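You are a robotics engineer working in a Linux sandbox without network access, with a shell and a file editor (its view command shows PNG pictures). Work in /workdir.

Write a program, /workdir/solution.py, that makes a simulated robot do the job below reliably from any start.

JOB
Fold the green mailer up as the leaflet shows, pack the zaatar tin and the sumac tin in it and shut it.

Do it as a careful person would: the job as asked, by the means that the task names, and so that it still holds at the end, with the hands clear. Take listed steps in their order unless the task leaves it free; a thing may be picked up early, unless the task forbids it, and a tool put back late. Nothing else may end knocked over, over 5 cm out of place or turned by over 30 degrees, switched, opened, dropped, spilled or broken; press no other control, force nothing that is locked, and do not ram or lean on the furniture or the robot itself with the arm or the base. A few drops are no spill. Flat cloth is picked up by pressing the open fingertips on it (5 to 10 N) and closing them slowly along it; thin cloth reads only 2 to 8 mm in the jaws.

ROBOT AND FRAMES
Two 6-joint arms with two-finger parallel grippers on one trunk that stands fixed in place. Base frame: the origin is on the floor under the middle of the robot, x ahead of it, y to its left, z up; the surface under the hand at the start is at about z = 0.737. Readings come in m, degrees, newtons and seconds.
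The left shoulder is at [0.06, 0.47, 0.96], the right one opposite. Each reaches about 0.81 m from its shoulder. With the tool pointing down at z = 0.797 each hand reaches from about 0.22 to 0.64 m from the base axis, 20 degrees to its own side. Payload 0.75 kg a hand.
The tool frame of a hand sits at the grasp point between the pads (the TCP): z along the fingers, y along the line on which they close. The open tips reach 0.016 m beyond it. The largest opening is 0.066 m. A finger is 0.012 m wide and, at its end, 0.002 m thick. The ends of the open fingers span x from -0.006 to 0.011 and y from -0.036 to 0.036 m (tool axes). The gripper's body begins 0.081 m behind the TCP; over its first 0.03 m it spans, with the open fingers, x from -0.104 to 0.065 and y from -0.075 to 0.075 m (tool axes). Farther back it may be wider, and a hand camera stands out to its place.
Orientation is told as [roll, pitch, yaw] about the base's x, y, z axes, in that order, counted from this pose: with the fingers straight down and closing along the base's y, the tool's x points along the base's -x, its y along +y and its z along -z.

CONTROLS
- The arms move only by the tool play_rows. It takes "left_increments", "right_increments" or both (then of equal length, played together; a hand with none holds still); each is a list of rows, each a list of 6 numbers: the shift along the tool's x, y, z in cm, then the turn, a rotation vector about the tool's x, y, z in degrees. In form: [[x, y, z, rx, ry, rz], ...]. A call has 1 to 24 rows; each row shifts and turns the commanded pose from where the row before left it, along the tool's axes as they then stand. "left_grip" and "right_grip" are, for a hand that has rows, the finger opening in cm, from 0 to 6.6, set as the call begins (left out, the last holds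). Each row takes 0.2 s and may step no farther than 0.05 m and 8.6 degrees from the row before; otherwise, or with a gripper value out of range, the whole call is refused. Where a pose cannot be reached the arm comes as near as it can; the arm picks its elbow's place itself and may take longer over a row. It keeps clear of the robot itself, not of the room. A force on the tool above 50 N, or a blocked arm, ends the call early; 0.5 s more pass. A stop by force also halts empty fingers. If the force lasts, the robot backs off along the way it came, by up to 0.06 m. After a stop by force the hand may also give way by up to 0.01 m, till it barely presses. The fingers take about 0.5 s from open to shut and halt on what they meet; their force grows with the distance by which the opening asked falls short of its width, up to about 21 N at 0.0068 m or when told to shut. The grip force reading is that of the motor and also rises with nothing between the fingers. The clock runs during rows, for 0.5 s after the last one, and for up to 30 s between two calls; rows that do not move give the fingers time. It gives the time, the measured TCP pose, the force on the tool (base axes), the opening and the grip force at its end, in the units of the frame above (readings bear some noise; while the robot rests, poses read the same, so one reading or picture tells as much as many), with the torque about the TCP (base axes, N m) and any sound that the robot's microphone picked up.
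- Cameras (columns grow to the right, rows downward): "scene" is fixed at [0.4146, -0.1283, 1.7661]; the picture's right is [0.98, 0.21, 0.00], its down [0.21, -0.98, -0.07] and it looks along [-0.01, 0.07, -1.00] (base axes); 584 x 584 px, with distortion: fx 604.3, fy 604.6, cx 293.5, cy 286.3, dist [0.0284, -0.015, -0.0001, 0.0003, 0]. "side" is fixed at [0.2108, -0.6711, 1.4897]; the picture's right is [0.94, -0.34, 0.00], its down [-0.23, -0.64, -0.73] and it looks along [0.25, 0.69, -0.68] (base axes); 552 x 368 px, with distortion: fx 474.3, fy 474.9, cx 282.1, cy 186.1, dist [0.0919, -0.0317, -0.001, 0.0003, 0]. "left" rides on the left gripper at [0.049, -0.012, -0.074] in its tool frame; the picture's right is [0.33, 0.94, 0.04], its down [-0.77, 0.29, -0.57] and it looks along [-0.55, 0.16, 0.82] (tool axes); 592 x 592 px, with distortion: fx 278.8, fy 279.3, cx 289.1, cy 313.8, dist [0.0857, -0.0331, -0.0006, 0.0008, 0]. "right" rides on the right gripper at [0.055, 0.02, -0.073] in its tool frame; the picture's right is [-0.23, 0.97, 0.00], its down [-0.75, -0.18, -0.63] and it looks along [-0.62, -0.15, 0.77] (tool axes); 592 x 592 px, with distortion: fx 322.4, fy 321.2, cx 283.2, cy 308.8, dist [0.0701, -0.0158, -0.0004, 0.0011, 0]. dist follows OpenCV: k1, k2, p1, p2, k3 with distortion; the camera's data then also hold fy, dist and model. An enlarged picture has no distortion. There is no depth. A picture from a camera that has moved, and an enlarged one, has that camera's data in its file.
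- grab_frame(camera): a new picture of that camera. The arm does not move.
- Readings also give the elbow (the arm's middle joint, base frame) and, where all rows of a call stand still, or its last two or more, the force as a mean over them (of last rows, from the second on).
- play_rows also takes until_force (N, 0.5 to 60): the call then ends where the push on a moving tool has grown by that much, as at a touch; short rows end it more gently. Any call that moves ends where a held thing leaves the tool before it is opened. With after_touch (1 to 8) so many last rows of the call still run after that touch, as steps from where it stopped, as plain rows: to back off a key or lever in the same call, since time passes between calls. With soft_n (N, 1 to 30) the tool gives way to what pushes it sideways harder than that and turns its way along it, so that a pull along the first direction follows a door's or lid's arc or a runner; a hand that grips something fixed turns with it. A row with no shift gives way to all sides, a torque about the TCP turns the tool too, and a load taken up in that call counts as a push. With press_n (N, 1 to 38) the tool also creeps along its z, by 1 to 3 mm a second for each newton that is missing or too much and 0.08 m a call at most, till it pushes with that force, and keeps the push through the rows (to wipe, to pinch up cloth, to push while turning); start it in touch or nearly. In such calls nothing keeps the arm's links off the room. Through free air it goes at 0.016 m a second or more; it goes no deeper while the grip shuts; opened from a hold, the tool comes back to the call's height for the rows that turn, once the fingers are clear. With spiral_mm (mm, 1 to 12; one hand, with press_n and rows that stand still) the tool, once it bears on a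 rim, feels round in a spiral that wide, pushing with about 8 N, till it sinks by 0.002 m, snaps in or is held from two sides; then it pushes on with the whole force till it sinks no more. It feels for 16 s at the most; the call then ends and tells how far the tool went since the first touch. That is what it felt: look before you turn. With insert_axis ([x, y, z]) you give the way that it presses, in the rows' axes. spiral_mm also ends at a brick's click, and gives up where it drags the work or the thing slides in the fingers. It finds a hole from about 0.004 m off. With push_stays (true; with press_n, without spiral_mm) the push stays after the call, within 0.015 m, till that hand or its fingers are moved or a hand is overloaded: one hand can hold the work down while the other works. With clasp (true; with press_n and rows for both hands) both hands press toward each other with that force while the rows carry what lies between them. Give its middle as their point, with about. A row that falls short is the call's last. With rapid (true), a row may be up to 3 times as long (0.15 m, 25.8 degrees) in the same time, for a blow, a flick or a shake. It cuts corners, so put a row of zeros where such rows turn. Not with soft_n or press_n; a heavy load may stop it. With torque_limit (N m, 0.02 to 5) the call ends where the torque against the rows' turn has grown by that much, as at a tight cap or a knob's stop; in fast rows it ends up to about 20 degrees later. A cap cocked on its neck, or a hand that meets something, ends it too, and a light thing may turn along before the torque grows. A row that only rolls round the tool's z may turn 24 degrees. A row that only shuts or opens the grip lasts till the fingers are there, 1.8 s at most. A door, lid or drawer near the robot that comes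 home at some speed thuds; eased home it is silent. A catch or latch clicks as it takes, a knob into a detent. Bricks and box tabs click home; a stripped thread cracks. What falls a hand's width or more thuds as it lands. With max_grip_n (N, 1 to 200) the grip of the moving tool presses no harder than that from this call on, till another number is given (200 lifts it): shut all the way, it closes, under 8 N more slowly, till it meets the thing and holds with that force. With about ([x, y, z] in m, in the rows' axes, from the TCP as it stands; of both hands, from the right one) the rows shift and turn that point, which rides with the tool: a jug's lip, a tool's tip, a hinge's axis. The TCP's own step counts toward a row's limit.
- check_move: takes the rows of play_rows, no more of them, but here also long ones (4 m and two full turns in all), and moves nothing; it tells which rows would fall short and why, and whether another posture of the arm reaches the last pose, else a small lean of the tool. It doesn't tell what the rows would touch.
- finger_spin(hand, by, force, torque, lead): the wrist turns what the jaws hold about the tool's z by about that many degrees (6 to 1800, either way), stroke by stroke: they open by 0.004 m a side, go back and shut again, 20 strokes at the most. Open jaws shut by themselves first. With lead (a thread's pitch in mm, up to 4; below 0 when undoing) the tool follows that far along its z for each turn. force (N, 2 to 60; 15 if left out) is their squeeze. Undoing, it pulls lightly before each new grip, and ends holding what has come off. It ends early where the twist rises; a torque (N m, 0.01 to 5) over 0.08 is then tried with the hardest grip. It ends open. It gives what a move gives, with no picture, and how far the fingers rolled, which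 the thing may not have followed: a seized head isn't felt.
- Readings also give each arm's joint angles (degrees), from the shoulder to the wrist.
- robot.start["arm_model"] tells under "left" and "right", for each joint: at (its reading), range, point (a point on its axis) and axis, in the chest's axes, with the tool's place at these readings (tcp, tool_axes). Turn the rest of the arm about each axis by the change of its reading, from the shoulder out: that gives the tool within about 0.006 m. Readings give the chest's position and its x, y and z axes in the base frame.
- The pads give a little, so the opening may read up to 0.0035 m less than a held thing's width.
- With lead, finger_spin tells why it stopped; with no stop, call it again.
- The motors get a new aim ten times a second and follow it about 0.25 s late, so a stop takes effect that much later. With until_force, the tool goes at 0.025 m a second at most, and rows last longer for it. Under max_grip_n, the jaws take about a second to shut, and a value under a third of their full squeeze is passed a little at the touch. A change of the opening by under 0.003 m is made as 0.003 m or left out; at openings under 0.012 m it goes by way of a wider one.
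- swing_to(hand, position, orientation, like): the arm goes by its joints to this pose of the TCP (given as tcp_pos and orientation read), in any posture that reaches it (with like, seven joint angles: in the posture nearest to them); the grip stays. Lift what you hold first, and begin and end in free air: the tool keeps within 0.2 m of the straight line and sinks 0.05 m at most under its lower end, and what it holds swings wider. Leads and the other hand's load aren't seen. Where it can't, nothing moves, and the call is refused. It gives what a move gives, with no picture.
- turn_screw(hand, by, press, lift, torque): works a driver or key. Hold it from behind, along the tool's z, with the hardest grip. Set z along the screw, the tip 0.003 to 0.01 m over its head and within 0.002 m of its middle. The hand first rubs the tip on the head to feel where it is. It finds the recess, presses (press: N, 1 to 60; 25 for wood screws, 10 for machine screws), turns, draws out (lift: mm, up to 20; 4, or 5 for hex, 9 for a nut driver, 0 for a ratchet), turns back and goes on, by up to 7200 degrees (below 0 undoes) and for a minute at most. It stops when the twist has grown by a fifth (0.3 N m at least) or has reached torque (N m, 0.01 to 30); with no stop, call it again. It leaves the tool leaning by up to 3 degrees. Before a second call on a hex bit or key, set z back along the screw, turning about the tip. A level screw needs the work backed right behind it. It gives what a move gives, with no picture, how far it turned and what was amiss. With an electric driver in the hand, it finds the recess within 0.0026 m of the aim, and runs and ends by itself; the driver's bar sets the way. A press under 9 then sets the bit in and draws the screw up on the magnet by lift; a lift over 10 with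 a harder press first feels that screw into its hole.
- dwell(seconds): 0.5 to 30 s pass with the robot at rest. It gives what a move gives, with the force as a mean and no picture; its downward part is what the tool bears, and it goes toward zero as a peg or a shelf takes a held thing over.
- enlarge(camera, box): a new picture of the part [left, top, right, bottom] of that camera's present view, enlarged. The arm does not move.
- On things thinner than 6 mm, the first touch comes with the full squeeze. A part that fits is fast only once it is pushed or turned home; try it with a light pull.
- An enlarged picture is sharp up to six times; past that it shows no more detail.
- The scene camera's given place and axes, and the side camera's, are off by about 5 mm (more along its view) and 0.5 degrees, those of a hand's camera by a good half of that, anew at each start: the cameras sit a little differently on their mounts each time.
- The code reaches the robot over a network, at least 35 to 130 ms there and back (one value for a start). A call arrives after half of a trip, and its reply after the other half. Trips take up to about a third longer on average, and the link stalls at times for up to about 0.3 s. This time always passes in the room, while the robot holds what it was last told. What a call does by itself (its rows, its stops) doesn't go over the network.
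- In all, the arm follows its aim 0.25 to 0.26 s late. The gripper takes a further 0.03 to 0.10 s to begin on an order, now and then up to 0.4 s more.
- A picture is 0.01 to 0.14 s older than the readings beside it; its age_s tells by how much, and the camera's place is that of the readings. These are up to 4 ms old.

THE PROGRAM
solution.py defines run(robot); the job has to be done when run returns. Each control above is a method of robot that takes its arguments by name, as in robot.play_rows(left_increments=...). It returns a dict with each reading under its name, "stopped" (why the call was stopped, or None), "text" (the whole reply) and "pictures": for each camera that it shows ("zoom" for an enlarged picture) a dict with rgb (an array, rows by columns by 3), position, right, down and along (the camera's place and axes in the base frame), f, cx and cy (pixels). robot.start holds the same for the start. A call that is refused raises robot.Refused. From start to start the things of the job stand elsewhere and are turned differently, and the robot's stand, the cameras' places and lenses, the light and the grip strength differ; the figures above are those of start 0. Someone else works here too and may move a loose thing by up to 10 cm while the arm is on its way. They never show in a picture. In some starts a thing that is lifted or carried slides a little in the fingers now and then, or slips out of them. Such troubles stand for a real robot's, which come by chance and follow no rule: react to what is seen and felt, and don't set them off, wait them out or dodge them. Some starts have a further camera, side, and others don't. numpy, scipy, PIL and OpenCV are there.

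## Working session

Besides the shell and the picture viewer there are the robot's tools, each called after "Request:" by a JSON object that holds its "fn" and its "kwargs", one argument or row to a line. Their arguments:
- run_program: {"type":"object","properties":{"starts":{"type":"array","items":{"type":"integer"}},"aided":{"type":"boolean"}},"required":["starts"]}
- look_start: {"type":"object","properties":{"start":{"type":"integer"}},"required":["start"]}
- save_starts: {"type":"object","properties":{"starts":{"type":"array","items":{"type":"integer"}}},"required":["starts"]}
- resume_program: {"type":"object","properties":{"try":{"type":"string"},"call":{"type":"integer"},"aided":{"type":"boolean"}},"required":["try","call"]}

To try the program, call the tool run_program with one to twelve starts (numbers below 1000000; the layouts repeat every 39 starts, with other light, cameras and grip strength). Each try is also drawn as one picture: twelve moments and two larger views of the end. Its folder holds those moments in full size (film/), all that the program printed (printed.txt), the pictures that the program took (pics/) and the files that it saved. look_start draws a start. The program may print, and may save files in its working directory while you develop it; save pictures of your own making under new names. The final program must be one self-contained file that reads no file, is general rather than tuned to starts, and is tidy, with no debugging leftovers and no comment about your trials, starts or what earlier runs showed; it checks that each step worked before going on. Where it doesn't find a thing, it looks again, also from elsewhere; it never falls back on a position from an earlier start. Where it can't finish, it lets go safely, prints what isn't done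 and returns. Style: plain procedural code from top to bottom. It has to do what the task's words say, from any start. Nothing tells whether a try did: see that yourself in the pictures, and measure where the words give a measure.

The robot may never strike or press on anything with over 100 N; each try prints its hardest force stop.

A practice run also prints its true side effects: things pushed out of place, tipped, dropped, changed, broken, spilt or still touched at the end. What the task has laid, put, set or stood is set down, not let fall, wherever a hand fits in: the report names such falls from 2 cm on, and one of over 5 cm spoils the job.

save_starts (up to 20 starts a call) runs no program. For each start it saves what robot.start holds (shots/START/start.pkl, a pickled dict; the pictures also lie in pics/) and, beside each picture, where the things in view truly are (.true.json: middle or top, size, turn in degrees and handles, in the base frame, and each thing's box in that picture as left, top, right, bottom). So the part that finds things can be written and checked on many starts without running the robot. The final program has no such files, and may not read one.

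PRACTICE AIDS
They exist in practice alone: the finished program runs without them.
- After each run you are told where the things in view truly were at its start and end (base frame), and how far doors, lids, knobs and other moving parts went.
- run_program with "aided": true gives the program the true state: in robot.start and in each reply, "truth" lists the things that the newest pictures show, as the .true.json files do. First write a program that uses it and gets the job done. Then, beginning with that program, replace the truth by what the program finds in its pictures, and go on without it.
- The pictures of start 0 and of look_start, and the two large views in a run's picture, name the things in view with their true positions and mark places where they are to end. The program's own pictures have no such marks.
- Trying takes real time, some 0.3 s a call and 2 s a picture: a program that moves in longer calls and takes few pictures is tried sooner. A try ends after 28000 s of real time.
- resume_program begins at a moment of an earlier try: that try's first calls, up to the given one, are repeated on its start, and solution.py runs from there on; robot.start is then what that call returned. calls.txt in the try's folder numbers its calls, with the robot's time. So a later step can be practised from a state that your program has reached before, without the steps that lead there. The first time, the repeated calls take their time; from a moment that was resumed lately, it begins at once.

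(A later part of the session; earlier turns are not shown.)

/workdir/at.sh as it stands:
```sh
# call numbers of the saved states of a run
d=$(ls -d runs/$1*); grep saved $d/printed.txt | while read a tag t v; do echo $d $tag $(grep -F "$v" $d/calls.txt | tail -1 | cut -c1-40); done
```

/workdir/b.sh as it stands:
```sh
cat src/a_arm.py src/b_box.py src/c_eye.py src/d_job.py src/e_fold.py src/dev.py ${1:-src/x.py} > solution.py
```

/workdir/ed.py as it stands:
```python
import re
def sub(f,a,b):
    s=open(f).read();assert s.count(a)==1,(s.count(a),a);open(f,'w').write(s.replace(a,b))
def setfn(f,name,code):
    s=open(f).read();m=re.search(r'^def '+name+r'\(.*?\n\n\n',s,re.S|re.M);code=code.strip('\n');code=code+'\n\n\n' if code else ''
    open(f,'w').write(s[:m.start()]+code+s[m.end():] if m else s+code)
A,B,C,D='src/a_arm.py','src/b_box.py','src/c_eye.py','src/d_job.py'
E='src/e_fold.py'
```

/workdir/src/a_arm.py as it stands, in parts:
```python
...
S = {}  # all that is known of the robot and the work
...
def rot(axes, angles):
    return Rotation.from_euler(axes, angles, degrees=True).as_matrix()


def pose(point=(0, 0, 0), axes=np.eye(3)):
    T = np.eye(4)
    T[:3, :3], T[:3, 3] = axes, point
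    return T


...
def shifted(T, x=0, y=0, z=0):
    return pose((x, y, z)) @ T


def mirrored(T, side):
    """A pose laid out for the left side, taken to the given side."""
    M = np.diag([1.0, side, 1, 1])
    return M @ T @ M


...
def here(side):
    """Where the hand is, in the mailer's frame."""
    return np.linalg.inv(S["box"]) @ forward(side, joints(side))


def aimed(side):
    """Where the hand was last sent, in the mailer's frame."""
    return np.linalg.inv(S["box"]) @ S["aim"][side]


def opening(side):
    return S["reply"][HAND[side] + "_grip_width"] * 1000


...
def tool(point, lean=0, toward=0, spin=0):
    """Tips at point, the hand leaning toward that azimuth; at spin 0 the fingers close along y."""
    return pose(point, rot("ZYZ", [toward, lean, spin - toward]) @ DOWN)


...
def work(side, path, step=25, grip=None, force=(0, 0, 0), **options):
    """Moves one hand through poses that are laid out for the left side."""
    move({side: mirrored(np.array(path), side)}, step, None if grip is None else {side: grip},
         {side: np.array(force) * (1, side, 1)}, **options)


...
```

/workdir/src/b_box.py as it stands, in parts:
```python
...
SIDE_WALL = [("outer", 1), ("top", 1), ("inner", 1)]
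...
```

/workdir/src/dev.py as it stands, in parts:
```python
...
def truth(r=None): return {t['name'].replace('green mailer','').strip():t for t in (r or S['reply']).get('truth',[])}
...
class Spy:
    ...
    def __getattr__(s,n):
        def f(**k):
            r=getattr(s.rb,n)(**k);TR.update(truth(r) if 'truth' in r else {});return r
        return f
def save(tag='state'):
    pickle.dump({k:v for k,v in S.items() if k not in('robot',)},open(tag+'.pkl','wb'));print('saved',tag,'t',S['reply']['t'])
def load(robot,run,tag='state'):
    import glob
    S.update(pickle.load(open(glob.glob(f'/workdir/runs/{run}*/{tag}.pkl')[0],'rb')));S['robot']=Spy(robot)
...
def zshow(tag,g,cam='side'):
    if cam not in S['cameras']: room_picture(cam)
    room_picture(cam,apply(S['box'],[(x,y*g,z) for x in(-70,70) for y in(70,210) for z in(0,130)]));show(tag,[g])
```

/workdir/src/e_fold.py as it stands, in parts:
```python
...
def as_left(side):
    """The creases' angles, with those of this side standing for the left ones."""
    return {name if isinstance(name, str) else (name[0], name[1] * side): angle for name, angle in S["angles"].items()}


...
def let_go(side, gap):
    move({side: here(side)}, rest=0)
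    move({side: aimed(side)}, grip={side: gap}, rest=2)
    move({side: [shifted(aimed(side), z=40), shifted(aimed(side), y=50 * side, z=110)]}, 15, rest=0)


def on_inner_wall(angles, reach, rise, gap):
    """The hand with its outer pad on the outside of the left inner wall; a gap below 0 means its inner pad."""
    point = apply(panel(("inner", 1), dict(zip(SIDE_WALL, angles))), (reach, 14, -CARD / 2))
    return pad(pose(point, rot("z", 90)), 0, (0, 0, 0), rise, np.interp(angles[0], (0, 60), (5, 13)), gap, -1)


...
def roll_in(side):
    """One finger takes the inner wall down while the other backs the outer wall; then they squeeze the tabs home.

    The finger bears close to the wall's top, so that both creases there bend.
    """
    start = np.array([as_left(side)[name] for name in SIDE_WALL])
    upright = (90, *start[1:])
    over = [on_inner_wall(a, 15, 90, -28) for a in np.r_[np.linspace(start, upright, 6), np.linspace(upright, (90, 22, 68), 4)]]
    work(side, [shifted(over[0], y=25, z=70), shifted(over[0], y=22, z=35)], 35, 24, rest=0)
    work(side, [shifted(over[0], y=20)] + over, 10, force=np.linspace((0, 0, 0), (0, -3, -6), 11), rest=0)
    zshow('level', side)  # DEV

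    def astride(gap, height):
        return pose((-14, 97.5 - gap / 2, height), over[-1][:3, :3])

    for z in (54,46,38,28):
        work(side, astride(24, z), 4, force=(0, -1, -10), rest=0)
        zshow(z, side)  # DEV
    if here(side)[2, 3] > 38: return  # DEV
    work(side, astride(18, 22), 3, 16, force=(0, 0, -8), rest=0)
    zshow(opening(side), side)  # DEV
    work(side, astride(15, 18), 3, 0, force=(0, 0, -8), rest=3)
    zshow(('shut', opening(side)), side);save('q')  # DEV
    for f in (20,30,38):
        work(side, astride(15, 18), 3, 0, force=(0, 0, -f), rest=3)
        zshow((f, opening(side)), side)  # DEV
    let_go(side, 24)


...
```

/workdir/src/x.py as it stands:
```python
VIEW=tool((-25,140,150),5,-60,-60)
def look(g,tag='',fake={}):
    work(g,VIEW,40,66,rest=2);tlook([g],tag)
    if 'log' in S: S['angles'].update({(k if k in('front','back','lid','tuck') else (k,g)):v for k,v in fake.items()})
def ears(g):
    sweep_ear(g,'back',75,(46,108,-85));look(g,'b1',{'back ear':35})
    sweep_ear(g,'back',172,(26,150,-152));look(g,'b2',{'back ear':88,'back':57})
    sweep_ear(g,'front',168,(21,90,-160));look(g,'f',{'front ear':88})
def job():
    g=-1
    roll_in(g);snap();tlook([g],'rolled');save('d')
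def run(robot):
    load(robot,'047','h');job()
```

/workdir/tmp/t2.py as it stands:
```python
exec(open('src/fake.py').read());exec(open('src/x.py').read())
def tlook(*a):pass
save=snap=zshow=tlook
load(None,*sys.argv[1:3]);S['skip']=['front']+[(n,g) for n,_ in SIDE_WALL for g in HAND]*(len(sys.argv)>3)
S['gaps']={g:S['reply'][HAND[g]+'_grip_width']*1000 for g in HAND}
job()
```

Request:
{"fn": "resume_program", "kwargs": {
  "try": "047_start27",
  "call": 420,
  "aided": true
}}

```text
start 27: the program ran to its end; ended at 535 s after 42 calls; force stops 0; side effects: parcel left front ear is still touched; parcel left back ear is still touched; picture: runs/049_start27/film.png
truly, at the start (base frame, m): green mailer middle [0.327, -0.068, 0.741], turned -85.0 degrees; zaatar tin middle [0.282, 0.284, 0.764], turned -113.0 degrees; green mailer inside top [0.331, -0.067, 0.742], turned -85.0 degrees; sumac tin middle [0.355, 0.295, 0.764], turned 153.0 degrees; green mailer front wall middle [0.241, -0.075, 0.741], turned to 0.0 degrees (shut 90.0, open 0.0); narrow beech board middle [0.328, 0.286, 0.744], turned 80.0 degrees; green mailer left outer wall middle [0.317, 0.053, 0.741], turned to -0.0 degrees (shut 90.0, open 0.0); green mailer left front ear middle [0.233, 0.041, 0.741], turned to -0.0 degrees (shut 90.0, open 0.0); green mailer back wall middle [0.414, -0.061, 0.741], turned to -0.0 degrees (shut 90.0, open 0.0); green mailer left wall top middle [0.315, 0.084, 0.741], turned to 0.0 degrees (shut 90.0, open 0.0); green mailer right front ear middle [0.252, -0.19, 0.741], turned to -0.0 degrees (shut 90.0, open 0.0); green mailer right outer wall middle [0.337, -0.188, 0.741], turned to -0.0 degrees (shut 90.0, open 0.0);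 green mailer left back ear middle [0.403, 0.055, 0.741], turned to 0.0 degrees (shut 90.0, open 0.0); green mailer left inner wall middle [0.312, 0.114, 0.741], turned to 0.0 degrees (shut 90.0, open 0.0); green mailer right wall top middle [0.34, -0.219, 0.741], turned to 0.0 degrees (shut 90.0, open 0.0); green mailer right back ear middle [0.422, -0.176, 0.741], turned to 0.0 degrees (shut 90.0, open 0.0)
truly, at the end (base frame, m): green mailer middle [0.384, 0.006, 0.742], turned -91.0 degrees; zaatar tin middle [0.282, 0.286, 0.764], turned -111.0 degrees; green mailer inside top [0.388, 0.006, 0.743], turned -91.0 degrees; sumac tin middle [0.355, 0.298, 0.764], turned 155.0 degrees; green mailer left back ear middle [0.418, 0.091, 0.767], turned to 99.4 degrees (shut 90.0, open 0.0); green mailer left front ear middle [0.352, 0.096, 0.767], turned to 90.3 degrees (shut 90.0, open 0.0); green mailer left outer wall middle [0.386, 0.127, 0.741], turned to 1.0 degrees (shut 90.0, open 0.0); green mailer left lid wing middle [0.44, 0.108, 0.854], turned to 0.0 degrees (shut 90.0, open 0.0); green mailer right inner wall middle [0.381, -0.096, 0.802], turned to 74.5 degrees (shut 90.0, open 0.0); green mailer right lid wing middle [0.436, -0.096, 0.856], turned to 1.3 degrees (shut 90.0, open 0.0); green mailer right wall top middle [0.381, -0.121, 0.79], turned to 32.5 degrees (shut 90.0, open 0.0); green mailer left wall top middle [0.387, 0.158, 0.741], turned to -0.2 degrees (shut 90.0, open 0.0); green mailer back wall middle [0.442, 0.005, 0.769], turned to 90.6 degrees (shut 90.0, open 0.0); green mailer front wall middle [0.325, 0.007, 0.769], turned to 90.2 degrees (shut 90.0, open 0.0); green mailer lid middle [0.438, 0.006, 0.854], turned to 2.9 degrees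 (shut 90.0, open 0.0); green mailer right outer wall middle [0.381, -0.104, 0.764], turned to 52.0 degrees (shut 90.0, open 0.0)
truly, parts that move: green mailer front wall turns from 90 (shut) to 0 (open) degrees: 0 at the start, 0 to 90.2 on the way, 90.2 at the end; green mailer left outer wall turns from 90 (shut) to 0 (open) degrees: -0 at the start, -0 to 1 on the way, 1 at the end; green mailer left front ear turns from 90 (shut) to 0 (open) degrees: -0 at the start, -0 to 90.3 on the way, 90.3 at the end; green mailer back wall turns from 90 (shut) to 0 (open) degrees: -0 at the start, -0 to 90.7 on the way, 90.6 at the end; green mailer left wall top turns from 90 (shut) to 0 (open) degrees: 0 at the start, -0.2 to 0 on the way, -0.2 at the end; green mailer right front ear turns from 90 (shut) to 0 (open) degrees: -0 at the start, -0 to 90.9 on the way, 89.6 at the end; green mailer right outer wall turns from 90 (shut) to 0 (open) degrees: -0 at the start, -0 to 90.6 on the way, 52 at the end; green mailer left back ear turns from 90 (shut) to 0 (open) degrees: 0 at the start, 0 to 99.4 on the way, 99.4 at the end
level Re[-1,1,-1]F[-4,-8,7]  outerR=90 topR=22 innerR=78 bearR=90
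54 Re[-2,1,-5]F[-2,-6,5]  topR=30 innerR=101
46 Re[-5,0,-6]F[2,3,6]  outerR=87 topR=28 innerR=116 fearR=89
38 Re[-6,0,-9]F[1,0,4]  outerR=90 topR=27 innerR=130
28 Re[-8,0,-9]F[-2,-1,6]  innerR=134
16.8 Re[-8,3,-4]F[-3,1,10]  topR=36 innerR=130
('shut', 10.0) Re[-8,1,-2]F[-5,-4,13]  topR=51 innerR=125
saved q t 524.0
(20, 8.0) Re[-8,0,-3]F[0,1,9]  topR=58 innerR=122
(30, 8.0) Re[-8,0,-3]F[-4,-8,18]  topR=59 innerR=121
(38, 8.0) Re[-8,0,-3]F[-1,-4,22] 
 Re[2,2,-2]F[4,6,-2] box[-1,4,2,1,1] outerL=1 fearL=90 bearL=99 outerR=52 topR=32 innerR=74
LOOK rolled fearL=90 bearL=99 outerR=52 topR=32 innerR=74 fearR=90 bearR=90 ([0, 0, 0], 1)
saved d t 534.9
```

```bash
cd /workdir && python - <<'E'
from ed import *
setfn(E,'iron_top','''
def iron_top(side):
    """The shut fingers, held nearly level, lay the side wall's top over the ears and press its crease in."""
    def at(y, z):
        return tool((-10, y, z), 70, 90, -90) @ pose((-6, 0, 0))

    work(side, [at(175, 140), at(170, 64)], 35, 0, rest=0)
    work(side, [at(120, 68), at(95, 72), at(76, 68)], 10, force=(0, -3, 0), rest=0)
    zshow('laid', side)  # DEV
    for y,z,f in ((73,61,12),(70,59,24),(68,57,34),(68,56,42)):
        work(side, at(y, z), 3, force=(0, -6, -f))
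        zshow(f, side)  # DEV
    work(side, [at(72, 70), at(110, 100), at(150, 130)], 20, rest=0)
''')
sub(E,"for f in (20,30,38)","for f in (30,)")
sub(E,"np.linspace(upright, (90, 22, 68), 4)]]","np.linspace(upright, (90, 58, 47), 3)]]")
sub(E,"for z in (54,46,38,28)","for z in (46,36,28)")
sub('src/x.py',"    roll_in(g)","    iron_top(g);look(g,'ironed',{'top':47});save('i')\n    roll_in(g)")
E
python tmp/t2.py 047 h 1 | sed 's/L:[^ ]*//g' | awk 'NF>2' ; sh b.sh
```

```text
3 iron_top    R:wingR=(7,rail,0)
4 iron_top    R:wingR=(6,rail,0)
10 roll_in    R:fearR=(7,tf+,0)
12 roll_in    R:fearR=(6,f+,0)
13 roll_in    R:fearR=(5,f+,0)
14 roll_in    R:fearR=(-1,tf-,0)
```

Request:
{"fn": "resume_program", "kwargs": {
  "try": "047_start27",
  "call": 420,
  "aided": true
}}

```text
start 27: the program crashed; ended at 531 s after 26 calls; force stops 0; side effects: parcel left front ear is still touched; parcel left back ear is still touched; picture: runs/050_start27/film.png
truly, at the start (base frame, m): green mailer middle [0.327, -0.068, 0.741], turned -85.0 degrees; zaatar tin middle [0.282, 0.284, 0.764], turned -113.0 degrees; green mailer inside top [0.331, -0.067, 0.742], turned -85.0 degrees; sumac tin middle [0.355, 0.295, 0.764], turned 153.0 degrees; green mailer front wall middle [0.241, -0.075, 0.741], turned to 0.0 degrees (shut 90.0, open 0.0); narrow beech board middle [0.328, 0.286, 0.744], turned 80.0 degrees; green mailer left outer wall middle [0.317, 0.053, 0.741], turned to -0.0 degrees (shut 90.0, open 0.0); green mailer left front ear middle [0.233, 0.041, 0.741], turned to -0.0 degrees (shut 90.0, open 0.0); green mailer back wall middle [0.414, -0.061, 0.741], turned to -0.0 degrees (shut 90.0, open 0.0); green mailer left wall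 top middle [0.315, 0.084, 0.741], turned to 0.0 degrees (shut 90.0, open 0.0); green mailer right front ear middle [0.252, -0.19, 0.741], turned to -0.0 degrees (shut 90.0, open 0.0); green mailer right outer wall middle [0.337, -0.188, 0.741], turned to -0.0 degrees (shut 90.0, open 0.0); green mailer left back ear middle [0.403, 0.055, 0.741], turned to 0.0 degrees (shut 90.0, open 0.0); green mailer left inner wall middle [0.312, 0.114, 0.741], turned to 0.0 degrees (shut 90.0, open 0.0); green mailer right wall top middle [0.34, -0.219, 0.741], turned to 0.0 degrees (shut 90.0, open 0.0); green mailer right back ear middle [0.422, -0.176, 0.741], turned to 0.0 degrees (shut 90.0, open 0.0)
truly, at the end (base frame, m): green mailer middle [0.384, 0.006, 0.741], turned -91.0 degrees; zaatar tin middle [0.282, 0.286, 0.764], turned -111.0 degrees; green mailer inside top [0.388, 0.006, 0.742], turned -91.0 degrees; sumac tin middle [0.355, 0.298, 0.764], turned 155.0 degrees; green mailer left back ear middle [0.419, 0.092, 0.767], turned to 97.6 degrees (shut 90.0, open 0.0); green mailer left front ear middle [0.353, 0.097, 0.767], turned to 88.8 degrees (shut 90.0, open 0.0); green mailer right inner wall middle [0.382, -0.101, 0.807], turned to 45.2 degrees (shut 90.0, open 0.0); green mailer right wall top middle [0.381, -0.123, 0.786], turned to 45.7 degrees (shut 90.0, open 0.0); green mailer left outer wall middle [0.386, 0.127, 0.741], turned to 0.1 degrees (shut 90.0, open 0.0); green mailer right lid wing middle [0.437, -0.097, 0.855], turned to 1.3 degrees (shut 90.0, open 0.0); green mailer left lid wing middle [0.441, 0.107, 0.855], turned to 0.0 degrees (shut 90.0, open 0.0); green mailer right front ear middle [0.349, -0.084, 0.767], turned to 88.7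 degrees (shut 90.0, open 0.0); green mailer left wall top middle [0.387, 0.158, 0.741], turned to -0.2 degrees (shut 90.0, open 0.0); green mailer right outer wall middle [0.382, -0.105, 0.762], turned to 49.8 degrees (shut 90.0, open 0.0); green mailer back wall middle [0.443, 0.005, 0.768], turned to 90.4 degrees (shut 90.0, open 0.0); green mailer front wall middle [0.325, 0.007, 0.768], turned to 89.9 degrees (shut 90.0, open 0.0)
truly, parts that move: green mailer front wall turns from 90 (shut) to 0 (open) degrees: 0 at the start, 0 to 89.9 on the way, 89.9 at the end; green mailer left outer wall turns from 90 (shut) to 0 (open) degrees: -0 at the start, -0 to 0.1 on the way, 0.1 at the end; green mailer left front ear turns from 90 (shut) to 0 (open) degrees: -0 at the start, -0 to 88.8 on the way, 88.8 at the end; green mailer back wall turns from 90 (shut) to 0 (open) degrees: -0 at the start, -0 to 90.4 on the way, 90.4 at the end; green mailer left wall top turns from 90 (shut) to 0 (open) degrees: 0 at the start, -0.2 to 0 on the way, -0.2 at the end; green mailer right front ear turns from 90 (shut) to 0 (open) degrees: -0 at the start, -0 to 90.9 on the way, 88.7 at the end; green mailer right outer wall turns from 90 (shut) to 0 (open) degrees: -0 at the start, -0 to 90.4 on the way, 49.8 at the end; green mailer left back ear turns from 90 (shut) to 0 (open) degrees: 0 at the start, 0 to 97.6 on the way, 97.6 at the end
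laid Re[-2,5,3]F[-4,-4,5]  outerR=90 topR=13 innerR=59 bearR=90
12 Re[-11,7,-2]F[-2,-2,13]  outerR=90 topR=17 innerR=84
24 Re[-11,4,-1]F[-2,-2,28]  topR=21 innerR=82
34 Re[-11,0,-5]F[-3,-6,37]  outerR=81 topR=85 innerR=27 bearR=89
42 Re[-11,-1,-4]F[6,8,41]  fearR=89
 Re[0,2,-2]F[7,7,0]  topR=46 innerR=45
LOOK ironed outerR=80 topR=46 innerR=45 fearR=89 bearR=89 ([0, 0, 0], 0)
saved i t 525.6
Traceback (most recent call last):
  File "solution.py", line 879, in run
    load(robot,'047','h');job()
                          ~~~^^
  File "solution.py", line 877, in job
    roll_in(g);snap();tlook([g],'rolled');save('d')
    ~~~~~~~^^^
  File "solution.py", line 756, in roll_in
    work(side, [shifted(over[0], y=20)] + over, 10, force=np.linspace((0, 0, 0), (0, -3, -6), 11), rest=0)
    ~~~~^^^^^^^^^^^^^^^^^^^^^^^^^^^^^^^^^^^^^^^^^^^^^^^^^^^^^^^^^^^^^^^^^^^^^^^^^^^^^^^^^^^^^^^^^^^^^^^^^^
  File "solution.py", line 279, in work
    move({side: mirrored(np.array(path), side)}, step, None if grip is None else {side: grip},
    ~~~~^^^^^^^^^^^^^^^^^^^^^^^^^^^^^^^^^^^^^^^^^^^^^^^^^^^^^^^^^^^^^^^^^^^^^^^^^^^^^^^^^^^^^^
  File "solution.py", line 209, in move
    pushes = {side: np.broadcast_to((force or {}).get(side, 0.0), (count, 3)) @ S["box"][:3, :3].T for side in paths}
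                    ~~~~~~~~~~~~~~~^^^^^^^^^^^^^^^^^^^^^^^^^^^^^^^^^^^^^^^^^^
ValueError: operands could not be broadcast together with remapped shapes [original->remapped]: (11,3)  and requested shape (10,3)
```

```bash
cd /workdir && sh at.sh 050 && python - <<'E'
from ed import *
sub(E,"(0, -3, -6), 11)","(0, -3, -6), 10)")
sub('src/x.py',"    iron_top(g);look(g,'ironed',{'top':47});save('i')\n","    S['angles']['outer',-1]=50\n")
sub('src/x.py',"'047','h'","'050','i'")
E
sh b.sh; tail -7 runs/050*/calls.txt
```

```text
runs/050_start27 i 441 525.6 s play_rows
440 521.2 s check_move
441 525.6 s play_rows
442 525.7 s grab_frame
443 525.8 s enlarge
444 525.9 s enlarge
445 526.0 s check_move
446 531.2 s play_rows
```

Request:
{"fn": "resume_program", "kwargs": {
  "try": "050_start27",
  "call": 441,
  "aided": true
}}

```text
start 27: the program crashed; ended at 539 s after 13 calls; force stops 1, the hardest at 60 N; side effects: parcel right roll is still touched; parcel left front ear is still touched; parcel left back ear is still touched; picture: runs/051_start27/film.png
truly, at the start (base frame, m): green mailer middle [0.327, -0.068, 0.741], turned -85.0 degrees; zaatar tin middle [0.282, 0.284, 0.764], turned -113.0 degrees; green mailer inside top [0.331, -0.067, 0.742], turned -85.0 degrees; sumac tin middle [0.355, 0.295, 0.764], turned 153.0 degrees; green mailer front wall middle [0.241, -0.075, 0.741], turned to 0.0 degrees (shut 90.0, open 0.0); narrow beech board middle [0.328, 0.286, 0.744], turned 80.0 degrees; green mailer left outer wall middle [0.317, 0.053, 0.741], turned to -0.0 degrees (shut 90.0, open 0.0); green mailer left front ear middle [0.233, 0.041, 0.741], turned to -0.0 degrees (shut 90.0, open 0.0); green mailer back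 wall middle [0.414, -0.061, 0.741], turned to -0.0 degrees (shut 90.0, open 0.0); green mailer left wall top middle [0.315, 0.084, 0.741], turned to 0.0 degrees (shut 90.0, open 0.0); green mailer right front ear middle [0.252, -0.19, 0.741], turned to -0.0 degrees (shut 90.0, open 0.0); green mailer right outer wall middle [0.337, -0.188, 0.741], turned to -0.0 degrees (shut 90.0, open 0.0); green mailer left back ear middle [0.403, 0.055, 0.741], turned to 0.0 degrees (shut 90.0, open 0.0); green mailer left inner wall middle [0.312, 0.114, 0.741], turned to 0.0 degrees (shut 90.0, open 0.0); green mailer right wall top middle [0.34, -0.219, 0.741], turned to 0.0 degrees (shut 90.0, open 0.0); green mailer right back ear middle [0.422, -0.176, 0.741], turned to 0.0 degrees (shut 90.0, open 0.0)
truly, at the end (base frame, m): green mailer middle [0.384, 0.006, 0.741], turned -91.0 degrees; zaatar tin middle [0.282, 0.286, 0.764], turned -111.0 degrees; green mailer inside top [0.388, 0.006, 0.742], turned -91.0 degrees; sumac tin middle [0.355, 0.298, 0.764], turned 155.0 degrees; green mailer right wall top middle [0.382, -0.083, 0.796], turned to 89.8 degrees (shut 90.0, open 0.0); green mailer right inner wall middle [0.383, -0.061, 0.776], turned to 45.0 degrees (shut 90.0, open 0.0); green mailer left back ear middle [0.419, 0.091, 0.767], turned to 98.1 degrees (shut 90.0, open 0.0); green mailer left front ear middle [0.352, 0.097, 0.767], turned to 89.2 degrees (shut 90.0, open 0.0); green mailer right front ear middle [0.349, -0.081, 0.767], turned to 94.8 degrees (shut 90.0, open 0.0); green mailer right outer wall middle [0.382, -0.087, 0.768], turned to 90.6 degrees (shut 90.0, open 0.0); green mailer left outer wall middle [0.386, 0.127, 0.741], turned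 to 0.1 degrees (shut 90.0, open 0.0); green mailer right back ear middle [0.416, -0.082, 0.767], turned to 94.7 degrees (shut 90.0, open 0.0); green mailer left lid wing middle [0.443, 0.107, 0.855], turned to 0.0 degrees (shut 90.0, open 0.0); green mailer right lid wing middle [0.439, -0.097, 0.855], turned to 1.3 degrees (shut 90.0, open 0.0); green mailer left wall top middle [0.387, 0.158, 0.741], turned to -0.2 degrees (shut 90.0, open 0.0); green mailer front wall middle [0.324, 0.007, 0.768], turned to 88.8 degrees (shut 90.0, open 0.0)
truly, parts that move: green mailer front wall turns from 90 (shut) to 0 (open) degrees: 0 at the start, 0 to 89.9 on the way, 88.8 at the end; green mailer left outer wall turns from 90 (shut) to 0 (open) degrees: -0 at the start, -0 to 0.1 on the way, 0.1 at the end; green mailer left front ear turns from 90 (shut) to 0 (open) degrees: -0 at the start, -0 to 89.2 on the way, 89.2 at the end; green mailer back wall turns from 90 (shut) to 0 (open) degrees: -0 at the start, -0 to 90.4 on the way, 90.4 at the end; green mailer left wall top turns from 90 (shut) to 0 (open) degrees: 0 at the start, -0.2 to 0 on the way, -0.2 at the end; green mailer right front ear turns from 90 (shut) to 0 (open) degrees: -0 at the start, -0 to 94.8 on the way, 94.8 at the end; green mailer right outer wall turns from 90 (shut) to 0 (open) degrees: -0 at the start, -0 to 90.6 on the way, 90.6 at the end; green mailer left back ear turns from 90 (shut) to 0 (open) degrees: 0 at the start, 0 to 98.1 on the way, 98.1 at the end
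level Re[-2,9,4]F[-3,-5,10]  outerR=90 topR=59
46 Re[-2,10,11]F[-2,-2,24]  outerR=90 topR=93 bearR=90
36 Re[-2,11,21]F[-7,-6,39]  topR=99 fearR=90
STOP Le[-4,1,-2]F[-1,0,3] Re[-2,10,22]F[-4,-4,7]  front=89 fearL=89 bearL=98 topR=90 fearR=95 bearR=95 stops so far: 1, the hardest at 60 N stopped in row 2 (right hand): the force on the tool passed its limit at 60 N (the readings are from after the stop); the commanded pose is now the measured one
Traceback (most recent call last):
  File "solution.py", line 879, in run
    load(robot,'050','i');job()
                          ~~~^^
  File "solution.py", line 877, in job
    roll_in(g);snap();tlook([g],'rolled');save('d')
    ~~~~~~~^^^
  File "solution.py", line 763, in roll_in
    work(side, astride(24, z), 4, force=(0, -1, -10), rest=0)
    ~~~~^^^^^^^^^^^^^^^^^^^^^^^^^^^^^^^^^^^^^^^^^^^^^^^^^^^^^
  File "solution.py", line 279, in work
    move({side: mirrored(np.array(path), side)}, step, None if grip is None else {side: grip},
    ~~~~^^^^^^^^^^^^^^^^^^^^^^^^^^^^^^^^^^^^^^^^^^^^^^^^^^^^^^^^^^^^^^^^^^^^^^^^^^^^^^^^^^^^^^
  File "solution.py", line 235, in move
    play({side: poses[1:] + poses[-1:] * rest for side, poses in chain.items()}, grip or {}, **options)
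    ~~~~^^^^^^^^^^^^^^^^^^^^^^^^^^^^^^^^^^^^^^^^^^^^^^^^^^^^^^^^^^^^^^^^^^^^^^^^^^^^^^^^^^^^^^^^^^^^^^^
  File "solution.py", line 195, in play
    raise Failed(stopped)
<run_path>.Failed: stopped in row 2 (right hand): the force on the tool passed its limit at 60 N (the readings are from after the stop); the commanded pose is now the measured one
```

```bash
cd /workdir && python - <<'E'
from ed import *
setfn(E,'roll_in','''
def roll_in(side):
    """One finger takes the inner wall down while the other backs the outer wall; then they squeeze the tabs home."""
    start = np.array([as_left(side)[name] for name in SIDE_WALL])
    over = [on_inner_wall(a, 33, 90, -44) for a in np.linspace(start, np.maximum(start, (90, 52, 52)), 9)]
    work(side, [shifted(over[0], y=20, z=60), shifted(over[0], y=18, z=25)], 35, 40, rest=0)
    work(side, [shifted(over[0], y=15)] + over, 10, force=np.linspace((0, 0, 0), (0, -2, -3), 10), rest=0)
    zshow('level', side)  # DEV

    def astride(gap, height):
        return pose((-14, 96.5 - gap / 2, height), over[-1][:3, :3])

    for gap, height in ((40, 42), (40, 30), (32, 25), (24, 22), (16, 19)):
        work(side, astride(gap, height), 4, gap, force=(0, 0, -5), rest=0)
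        zshow((gap, round(opening(side))), side)  # DEV
        if here(side)[2, 3] > height + 10: return  # DEV
    work(side, astride(13, 17), 3, 0, force=(0, 0, -8), rest=3)
    zshow(('shut', opening(side)), side);save('q')  # DEV
    work(side, astride(13, 17), 3, 0, force=(0, 0, -30), rest=3)
    zshow((30, opening(side)), side)  # DEV
    let_go(side, 24)
''')
E
sh b.sh
```

```text
(no output)
```

Request:
{"fn": "resume_program", "kwargs": {
  "try": "050_start27",
  "call": 441,
  "aided": true
}}

```text
start 27: the program ran to its end; ended at 536 s after 12 calls; force stops 0; side effects: parcel right roll is still touched; parcel left front ear is still touched; parcel left back ear is still touched; picture: runs/052_start27/film.png
truly, at the start (base frame, m): green mailer middle [0.327, -0.068, 0.741], turned -85.0 degrees; zaatar tin middle [0.282, 0.284, 0.764], turned -113.0 degrees; green mailer inside top [0.331, -0.067, 0.742], turned -85.0 degrees; sumac tin middle [0.355, 0.295, 0.764], turned 153.0 degrees; green mailer front wall middle [0.241, -0.075, 0.741], turned to 0.0 degrees (shut 90.0, open 0.0); narrow beech board middle [0.328, 0.286, 0.744], turned 80.0 degrees; green mailer left outer wall middle [0.317, 0.053, 0.741], turned to -0.0 degrees (shut 90.0, open 0.0); green mailer left front ear middle [0.233, 0.041, 0.741], turned to -0.0 degrees (shut 90.0, open 0.0); green mailer back wall middle [0.414, -0.061, 0.741], turned to -0.0 degrees (shut 90.0, open 0.0); green mailer left wall top middle [0.315, 0.084, 0.741], turned to 0.0 degrees (shut 90.0, open 0.0); green mailer right front ear middle [0.252, -0.19, 0.741], turned to -0.0 degrees (shut 90.0, open 0.0); green mailer right outer wall middle [0.337,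 -0.188, 0.741], turned to -0.0 degrees (shut 90.0, open 0.0); green mailer left back ear middle [0.403, 0.055, 0.741], turned to 0.0 degrees (shut 90.0, open 0.0); green mailer left inner wall middle [0.312, 0.114, 0.741], turned to 0.0 degrees (shut 90.0, open 0.0); green mailer right wall top middle [0.34, -0.219, 0.741], turned to 0.0 degrees (shut 90.0, open 0.0); green mailer right back ear middle [0.422, -0.176, 0.741], turned to 0.0 degrees (shut 90.0, open 0.0)
truly, at the end (base frame, m): green mailer middle [0.384, 0.006, 0.741], turned -91.0 degrees; zaatar tin middle [0.282, 0.286, 0.764], turned -111.0 degrees; green mailer inside top [0.388, 0.006, 0.742], turned -91.0 degrees; sumac tin middle [0.355, 0.298, 0.764], turned 155.0 degrees; green mailer right wall top middle [0.382, -0.085, 0.795], turned to 98.1 degrees (shut 90.0, open 0.0); green mailer right inner wall middle [0.383, -0.065, 0.774], turned to 43.2 degrees (shut 90.0, open 0.0); green mailer left back ear middle [0.419, 0.092, 0.767], turned to 97.5 degrees (shut 90.0, open 0.0); green mailer left front ear middle [0.353, 0.097, 0.767], turned to 88.7 degrees (shut 90.0, open 0.0); green mailer right outer wall middle [0.382, -0.088, 0.768], turned to 88.5 degrees (shut 90.0, open 0.0); green mailer right back ear middle [0.415, -0.085, 0.767], turned to 89.5 degrees (shut 90.0, open 0.0); green mailer left outer wall middle [0.386, 0.127, 0.741], turned to 0.1 degrees (shut 90.0, open 0.0); green mailer left lid wing middle [0.441, 0.107, 0.855], turned to 0.0 degrees (shut 90.0, open 0.0); green mailer front wall middle [0.325, 0.007, 0.768], turned to 89.9 degrees (shut 90.0, open 0.0); green mailer right lid wing middle [0.437, -0.097, 0.855], turned to 1.3 degrees (shut 90.0, open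 0.0); green mailer left wall top middle [0.387, 0.158, 0.741], turned to -0.2 degrees (shut 90.0, open 0.0); green mailer back wall middle [0.443, 0.005, 0.768], turned to 90.4 degrees (shut 90.0, open 0.0)
truly, parts that move: green mailer front wall turns from 90 (shut) to 0 (open) degrees: 0 at the start, 0 to 89.9 on the way, 89.9 at the end; green mailer left outer wall turns from 90 (shut) to 0 (open) degrees: -0 at the start, -0 to 0.1 on the way, 0.1 at the end; green mailer left front ear turns from 90 (shut) to 0 (open) degrees: -0 at the start, -0 to 88.8 on the way, 88.7 at the end; green mailer back wall turns from 90 (shut) to 0 (open) degrees: -0 at the start, -0 to 90.4 on the way, 90.4 at the end; green mailer left wall top turns from 90 (shut) to 0 (open) degrees: 0 at the start, -0.2 to 0 on the way, -0.2 at the end; green mailer right front ear turns from 90 (shut) to 0 (open) degrees: -0 at the start, -0 to 89.4 on the way, 89.4 at the end; green mailer right outer wall turns from 90 (shut) to 0 (open) degrees: -0 at the start, -0 to 88.5 on the way, 88.5 at the end; green mailer left back ear turns from 90 (shut) to 0 (open) degrees: 0 at the start, 0 to 97.6 on the way, 97.5 at the end
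level Re[2,6,6]F[-3,-7,10]  outerR=83 topR=78
(40, 40) Re[2,10,14]F[-1,-1,24]  outerR=88 topR=98 innerR=43
 Re[2,10,14]F[-1,-1,24] 
LOOK rolled outerR=88 topR=98 innerR=43 ([0, 0, 0], 0)
saved d t 535.6
```

```bash
cd /workdir && python - <<'E'
from ed import *
sub(E,"on_inner_wall(a, 33, 90, -44)","on_inner_wall(a, 33, 90, -60)")
sub(E,"y=18, z=25)], 35, 40, rest=0)","y=18, z=25)], 35, 56, rest=0)")
sub(E,"(0, -2, -3), 10)","(0, -1, -3), 10)")
sub(E,'''    for gap, height in ((40, 42), (40, 30),''','''    work(side, shifted(astride(40, 44), y=8), 4, force=(0, 0, -4), rest=0)
    for gap, height in ((40, 42), (40, 30),''')
E
sh b.sh
```

```text
(no output)
```

Request:
{"fn": "resume_program", "kwargs": {
  "try": "050_start27",
  "call": 441,
  "aided": true
}}

```text
start 27: the program ran to its end; ended at 552 s after 38 calls; force stops 0; side effects: parcel left front ear is still touched; parcel left back ear is still touched; parcel does not stay where it was left; picture: runs/053_start27/film.png
truly, at the start (base frame, m): green mailer middle [0.327, -0.068, 0.741], turned -85.0 degrees; zaatar tin middle [0.282, 0.284, 0.764], turned -113.0 degrees; green mailer inside top [0.331, -0.067, 0.742], turned -85.0 degrees; sumac tin middle [0.355, 0.295, 0.764], turned 153.0 degrees; green mailer front wall middle [0.241, -0.075, 0.741], turned to 0.0 degrees (shut 90.0, open 0.0); narrow beech board middle [0.328, 0.286, 0.744], turned 80.0 degrees; green mailer left outer wall middle [0.317, 0.053, 0.741], turned to -0.0 degrees (shut 90.0, open 0.0); green mailer left front ear middle [0.233, 0.041, 0.741], turned to -0.0 degrees (shut 90.0, open 0.0); green mailer back wall middle [0.414, -0.061, 0.741], turned to -0.0 degrees (shut 90.0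, open 0.0); green mailer left wall top middle [0.315, 0.084, 0.741], turned to 0.0 degrees (shut 90.0, open 0.0); green mailer right front ear middle [0.252, -0.19, 0.741], turned to -0.0 degrees (shut 90.0, open 0.0); green mailer right outer wall middle [0.337, -0.188, 0.741], turned to -0.0 degrees (shut 90.0, open 0.0); green mailer left back ear middle [0.403, 0.055, 0.741], turned to 0.0 degrees (shut 90.0, open 0.0); green mailer left inner wall middle [0.312, 0.114, 0.741], turned to 0.0 degrees (shut 90.0, open 0.0); green mailer right wall top middle [0.34, -0.219, 0.741], turned to 0.0 degrees (shut 90.0, open 0.0); green mailer right back ear middle [0.422, -0.176, 0.741], turned to 0.0 degrees (shut 90.0, open 0.0)
truly, at the end (base frame, m): green mailer middle [0.384, 0.006, 0.744], turned -91.0 degrees; zaatar tin middle [0.282, 0.286, 0.764], turned -111.0 degrees; green mailer inside top [0.388, 0.006, 0.746], turned -91.0 degrees; sumac tin middle [0.355, 0.298, 0.764], turned 155.0 degrees; green mailer left back ear middle [0.418, 0.091, 0.767], turned to 101.7 degrees (shut 90.0, open 0.0); green mailer left front ear middle [0.353, 0.096, 0.767], turned to 92.3 degrees (shut 90.0, open 0.0); green mailer left outer wall middle [0.386, 0.127, 0.741], turned to 2.8 degrees (shut 90.0, open 0.0); green mailer left lid wing middle [0.44, 0.112, 0.854], turned to -0.0 degrees (shut 90.0, open 0.0); green mailer right inner wall middle [0.382, -0.093, 0.809], turned to 58.6 degrees (shut 90.0, open 0.0); green mailer right lid wing middle [0.436, -0.092, 0.862], turned to 1.3 degrees (shut 90.0, open 0.0); green mailer right wall top middle [0.381, -0.119, 0.796], turned to 45.8 degrees (shut 90.0, open 0.0); green mailer left wall top middle [0.387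, 0.158, 0.741], turned to -0.1 degrees (shut 90.0, open 0.0); green mailer back wall middle [0.442, 0.006, 0.772], turned to 90.8 degrees (shut 90.0, open 0.0); green mailer front wall middle [0.325, 0.008, 0.772], turned to 90.3 degrees (shut 90.0, open 0.0); green mailer lid middle [0.438, 0.01, 0.857], turned to 2.9 degrees (shut 90.0, open 0.0); green mailer right outer wall middle [0.382, -0.103, 0.771], turned to 51.8 degrees (shut 90.0, open 0.0)
truly, parts that move: green mailer front wall turns from 90 (shut) to 0 (open) degrees: 0 at the start, 0 to 90.3 on the way, 90.3 at the end; green mailer left outer wall turns from 90 (shut) to 0 (open) degrees: -0 at the start, -0 to 2.8 on the way, 2.8 at the end; green mailer left front ear turns from 90 (shut) to 0 (open) degrees: -0 at the start, -0 to 92.3 on the way, 92.3 at the end; green mailer back wall turns from 90 (shut) to 0 (open) degrees: -0 at the start, -0 to 90.8 on the way, 90.8 at the end; green mailer left wall top turns from 90 (shut) to 0 (open) degrees: 0 at the start, -0.2 to 0 on the way, -0.1 at the end; green mailer right front ear turns from 90 (shut) to 0 (open) degrees: -0 at the start, -0 to 90.4 on the way, 89.4 at the end; green mailer right outer wall turns from 90 (shut) to 0 (open) degrees: -0 at the start, -0 to 90.4 on the way, 51.8 at the end; green mailer left back ear turns from 90 (shut) to 0 (open) degrees: 0 at the start, 0 to 101.7 on the way, 101.7 at the end
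level Re[-1,2,-2]F[-5,-8,1]  outerR=78 topR=60 innerR=56
(40, 40) Re[-2,-1,-4]F[-5,-8,3]  bearL=98 outerR=88 innerR=68
(40, 40) Re[-2,-1,-4]F[1,2,5]  outerR=86 topR=71 innerR=70
(32, 32) Re[-2,0,-3]F[5,8,-2]  outerR=87 topR=76 innerR=74
(24, 24) Re[-2,2,-1]F[3,7,-1]  outerR=89 topR=79 innerR=80 fearR=90
(16, 18) Re[-2,3,1]F[4,6,1]  topR=80 innerR=86
('shut', 14.0) Re[-2,3,3]F[0,2,7]  outerR=90 topR=72 innerR=98 bearR=90
saved q t 544.0
(30, 12.4) Re[-2,3,2]F[-2,-3,40]  topR=70 innerR=103
 Re[0,4,0]F[4,7,-3] box[-1,4,4,1,2] outerL=3 fearL=92 bearL=102 outerR=52 topR=46 innerR=59 fearR=89
LOOK rolled outerL=3 fearL=92 bearL=102 outerR=52 innerR=59 ([0, 0, 0], 2)
saved d t 551.4
```

```bash
cd /workdir && python - <<'E'
from ed import *
sub(E,"((40, 42), (40, 30), (32, 25), (24, 22), (16, 19))","((40, 42), (40, 26), (32, 14), (24, 10), (16, 11))")
s=open(E).read();i=s.index("    work(side, astride(13, 17), 3, 0, force=(0, 0, -8)");j=s.index("    let_go(side, 24)",i)
open(E,'w').write(s[:i]+'''    shut = astride(13, 12)
    work(side, shut, 3, 0, force=(0, 0, -3), rest=3)
    zshow(('shut', opening(side)), side);save('q')  # DEV
    for down in (3, 3, 20):
        work(side, [shut @ pose((0, 0, -12), rot("y", a)) @ pose((0, 0, 12)) for a in (8, -3, 8, 0)], force=(0, 0, -down))
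        zshow((down, opening(side)), side)  # DEV
'''+s[j:])
sub('src/dev.py',"TR.update(truth(r) if 'truth' in r else {});return r","TR.update(truth(r) if 'truth' in r else {})\n            if any(w in r['text'].lower() for w in('click','sound','thud','crack')): print('SOUND',{k:v for k,v in r.items() if 'sound' in k or 'hear' in k})\n            return r")
E
python tmp/t2.py 050 i 1 | sed 's/L:[^ ]*//g' | awk 'NF>2' ; sh b.sh
```

```text
3 roll_in    R:fearR=(4,tf+,0)
6 roll_in    R:fearR=(4,f+,0)
8 roll_in    R:fearR=(-1,tf+,0)
```

Request:
{"fn": "resume_program", "kwargs": {
  "try": "050_start27",
  "call": 441,
  "aided": true
}}

```text
start 27: the program ran to its end; ended at 559 s after 44 calls; force stops 0; side effects: parcel left front ear is still touched; parcel left back ear is still touched; picture: runs/054_start27/film.png
truly, at the start (base frame, m): green mailer middle [0.327, -0.068, 0.741], turned -85.0 degrees; zaatar tin middle [0.282, 0.284, 0.764], turned -113.0 degrees; green mailer inside top [0.331, -0.067, 0.742], turned -85.0 degrees; sumac tin middle [0.355, 0.295, 0.764], turned 153.0 degrees; green mailer front wall middle [0.241, -0.075, 0.741], turned to 0.0 degrees (shut 90.0, open 0.0); narrow beech board middle [0.328, 0.286, 0.744], turned 80.0 degrees; green mailer left outer wall middle [0.317, 0.053, 0.741], turned to -0.0 degrees (shut 90.0, open 0.0); green mailer left front ear middle [0.233, 0.041, 0.741], turned to -0.0 degrees (shut 90.0, open 0.0); green mailer back wall middle [0.414, -0.061, 0.741], turned to -0.0 degrees (shut 90.0, open 0.0); green mailer left wall top middle [0.315, 0.084, 0.741], turned to 0.0 degrees (shut 90.0, open 0.0); green mailer right front ear middle [0.252, -0.19, 0.741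], turned to -0.0 degrees (shut 90.0, open 0.0); green mailer right outer wall middle [0.337, -0.188, 0.741], turned to -0.0 degrees (shut 90.0, open 0.0); green mailer left back ear middle [0.403, 0.055, 0.741], turned to 0.0 degrees (shut 90.0, open 0.0); green mailer left inner wall middle [0.312, 0.114, 0.741], turned to 0.0 degrees (shut 90.0, open 0.0); green mailer right wall top middle [0.34, -0.219, 0.741], turned to 0.0 degrees (shut 90.0, open 0.0); green mailer right back ear middle [0.422, -0.176, 0.741], turned to 0.0 degrees (shut 90.0, open 0.0)
truly, at the end (base frame, m): green mailer middle [0.384, 0.007, 0.741], turned -91.0 degrees; zaatar tin middle [0.282, 0.286, 0.764], turned -111.0 degrees; green mailer inside top [0.388, 0.007, 0.742], turned -91.0 degrees; sumac tin middle [0.355, 0.298, 0.764], turned 155.0 degrees; green mailer left back ear middle [0.418, 0.092, 0.767], turned to 99.5 degrees (shut 90.0, open 0.0); green mailer left front ear middle [0.352, 0.097, 0.767], turned to 90.3 degrees (shut 90.0, open 0.0); green mailer left outer wall middle [0.386, 0.128, 0.741], turned to 0.3 degrees (shut 90.0, open 0.0); green mailer left lid wing middle [0.44, 0.108, 0.855], turned to 0.0 degrees (shut 90.0, open 0.0); green mailer right inner wall middle [0.382, -0.094, 0.799], turned to 64.8 degrees (shut 90.0, open 0.0); green mailer right lid wing middle [0.437, -0.096, 0.855], turned to 1.3 degrees (shut 90.0, open 0.0); green mailer right wall top middle [0.382, -0.12, 0.787], turned to 45.6 degrees (shut 90.0, open 0.0); green mailer left wall top middle [0.386, 0.158, 0.741], turned to -0.2 degrees (shut 90.0, open 0.0); green mailer back wall middle [0.442, 0.006, 0.768], turned to 90.7 degrees (shut 90.0, open 0.0); green mailer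 front wall middle [0.325, 0.008, 0.768], turned to 90.3 degrees (shut 90.0, open 0.0); green mailer lid middle [0.439, 0.006, 0.853], turned to 2.8 degrees (shut 90.0, open 0.0); green mailer right outer wall middle [0.382, -0.104, 0.762], turned to 51.8 degrees (shut 90.0, open 0.0)
truly, parts that move: green mailer front wall turns from 90 (shut) to 0 (open) degrees: 0 at the start, 0 to 90.3 on the way, 90.3 at the end; green mailer left outer wall turns from 90 (shut) to 0 (open) degrees: -0 at the start, -0 to 0.3 on the way, 0.3 at the end; green mailer left front ear turns from 90 (shut) to 0 (open) degrees: -0 at the start, -0 to 90.3 on the way, 90.3 at the end; green mailer back wall turns from 90 (shut) to 0 (open) degrees: -0 at the start, -0 to 90.7 on the way, 90.7 at the end; green mailer left wall top turns from 90 (shut) to 0 (open) degrees: 0 at the start, -0.2 to 0 on the way, -0.2 at the end; green mailer right front ear turns from 90 (shut) to 0 (open) degrees: -0 at the start, -0 to 90.1 on the way, 89.5 at the end; green mailer right outer wall turns from 90 (shut) to 0 (open) degrees: -0 at the start, -0 to 90.3 on the way, 51.8 at the end; green mailer left back ear turns from 90 (shut) to 0 (open) degrees: 0 at the start, 0 to 99.5 on the way, 99.5 at the end
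level Re[-2,2,-2]F[-4,-7,2]  outerR=77 topR=60 innerR=56
(40, 40) Re[-1,0,-4]F[-4,-7,3]  outerR=88 innerR=68
(40, 40) Re[-3,-2,-4]F[1,0,4]  bearL=98 outerR=86 topR=71 innerR=74
(32, 32) Re[-3,0,-3]F[1,1,3]  outerR=88 topR=79 innerR=77
(24, 24) Re[-2,1,-1]F[4,6,0]  outerR=89 topR=82 innerR=82
(16, 16) Re[-2,2,-2]F[4,8,-1]  topR=74 innerR=97
('shut', 8.4) Re[-2,1,-3]F[4,7,-1] box[-1,5,1,1,0] fearL=90 bearL=99 outerR=90 topR=70 innerR=110
saved q t 544.8
(3, 8.4) Re[-2,1,-3]F[-6,-9,4] 
(3, 8.4) Re[-2,1,-3]F[-6,-8,2] 
(20, 8.4) Re[-3,1,-5]F[-2,-3,14]  topR=72 innerR=108
 Re[2,3,1]F[5,6,-3]  outerR=52 topR=46 innerR=65
LOOK rolled fearL=90 bearL=100 outerR=52 innerR=65 ([0, 1, 0], 0)
saved d t 558.1
```

```bash
cd /workdir && sh at.sh 054 && cp src/x.py tmp/x54.py && cat > src/x.py <<'E'
def run(robot):
    load(robot,'054','q');g=-1;T=mirrored(aimed(g),g)
    for n,f in ((12,20),(12,32),(8,32),(8,42),(5,42)):
        work(g,shifted(T,z=-3),3,0,force=(0,0,-f),rest=4,max_grip_n=n)
        zshow((n,f,opening(g),S['reply']['right_gripper_force']),g)
    let_go(g,24);zshow('end',g)
E
sh b.sh
```

```text
runs/054_start27 q 465 544.8 s play_rows
runs/054_start27 d 481 558.1 s play_rows
```

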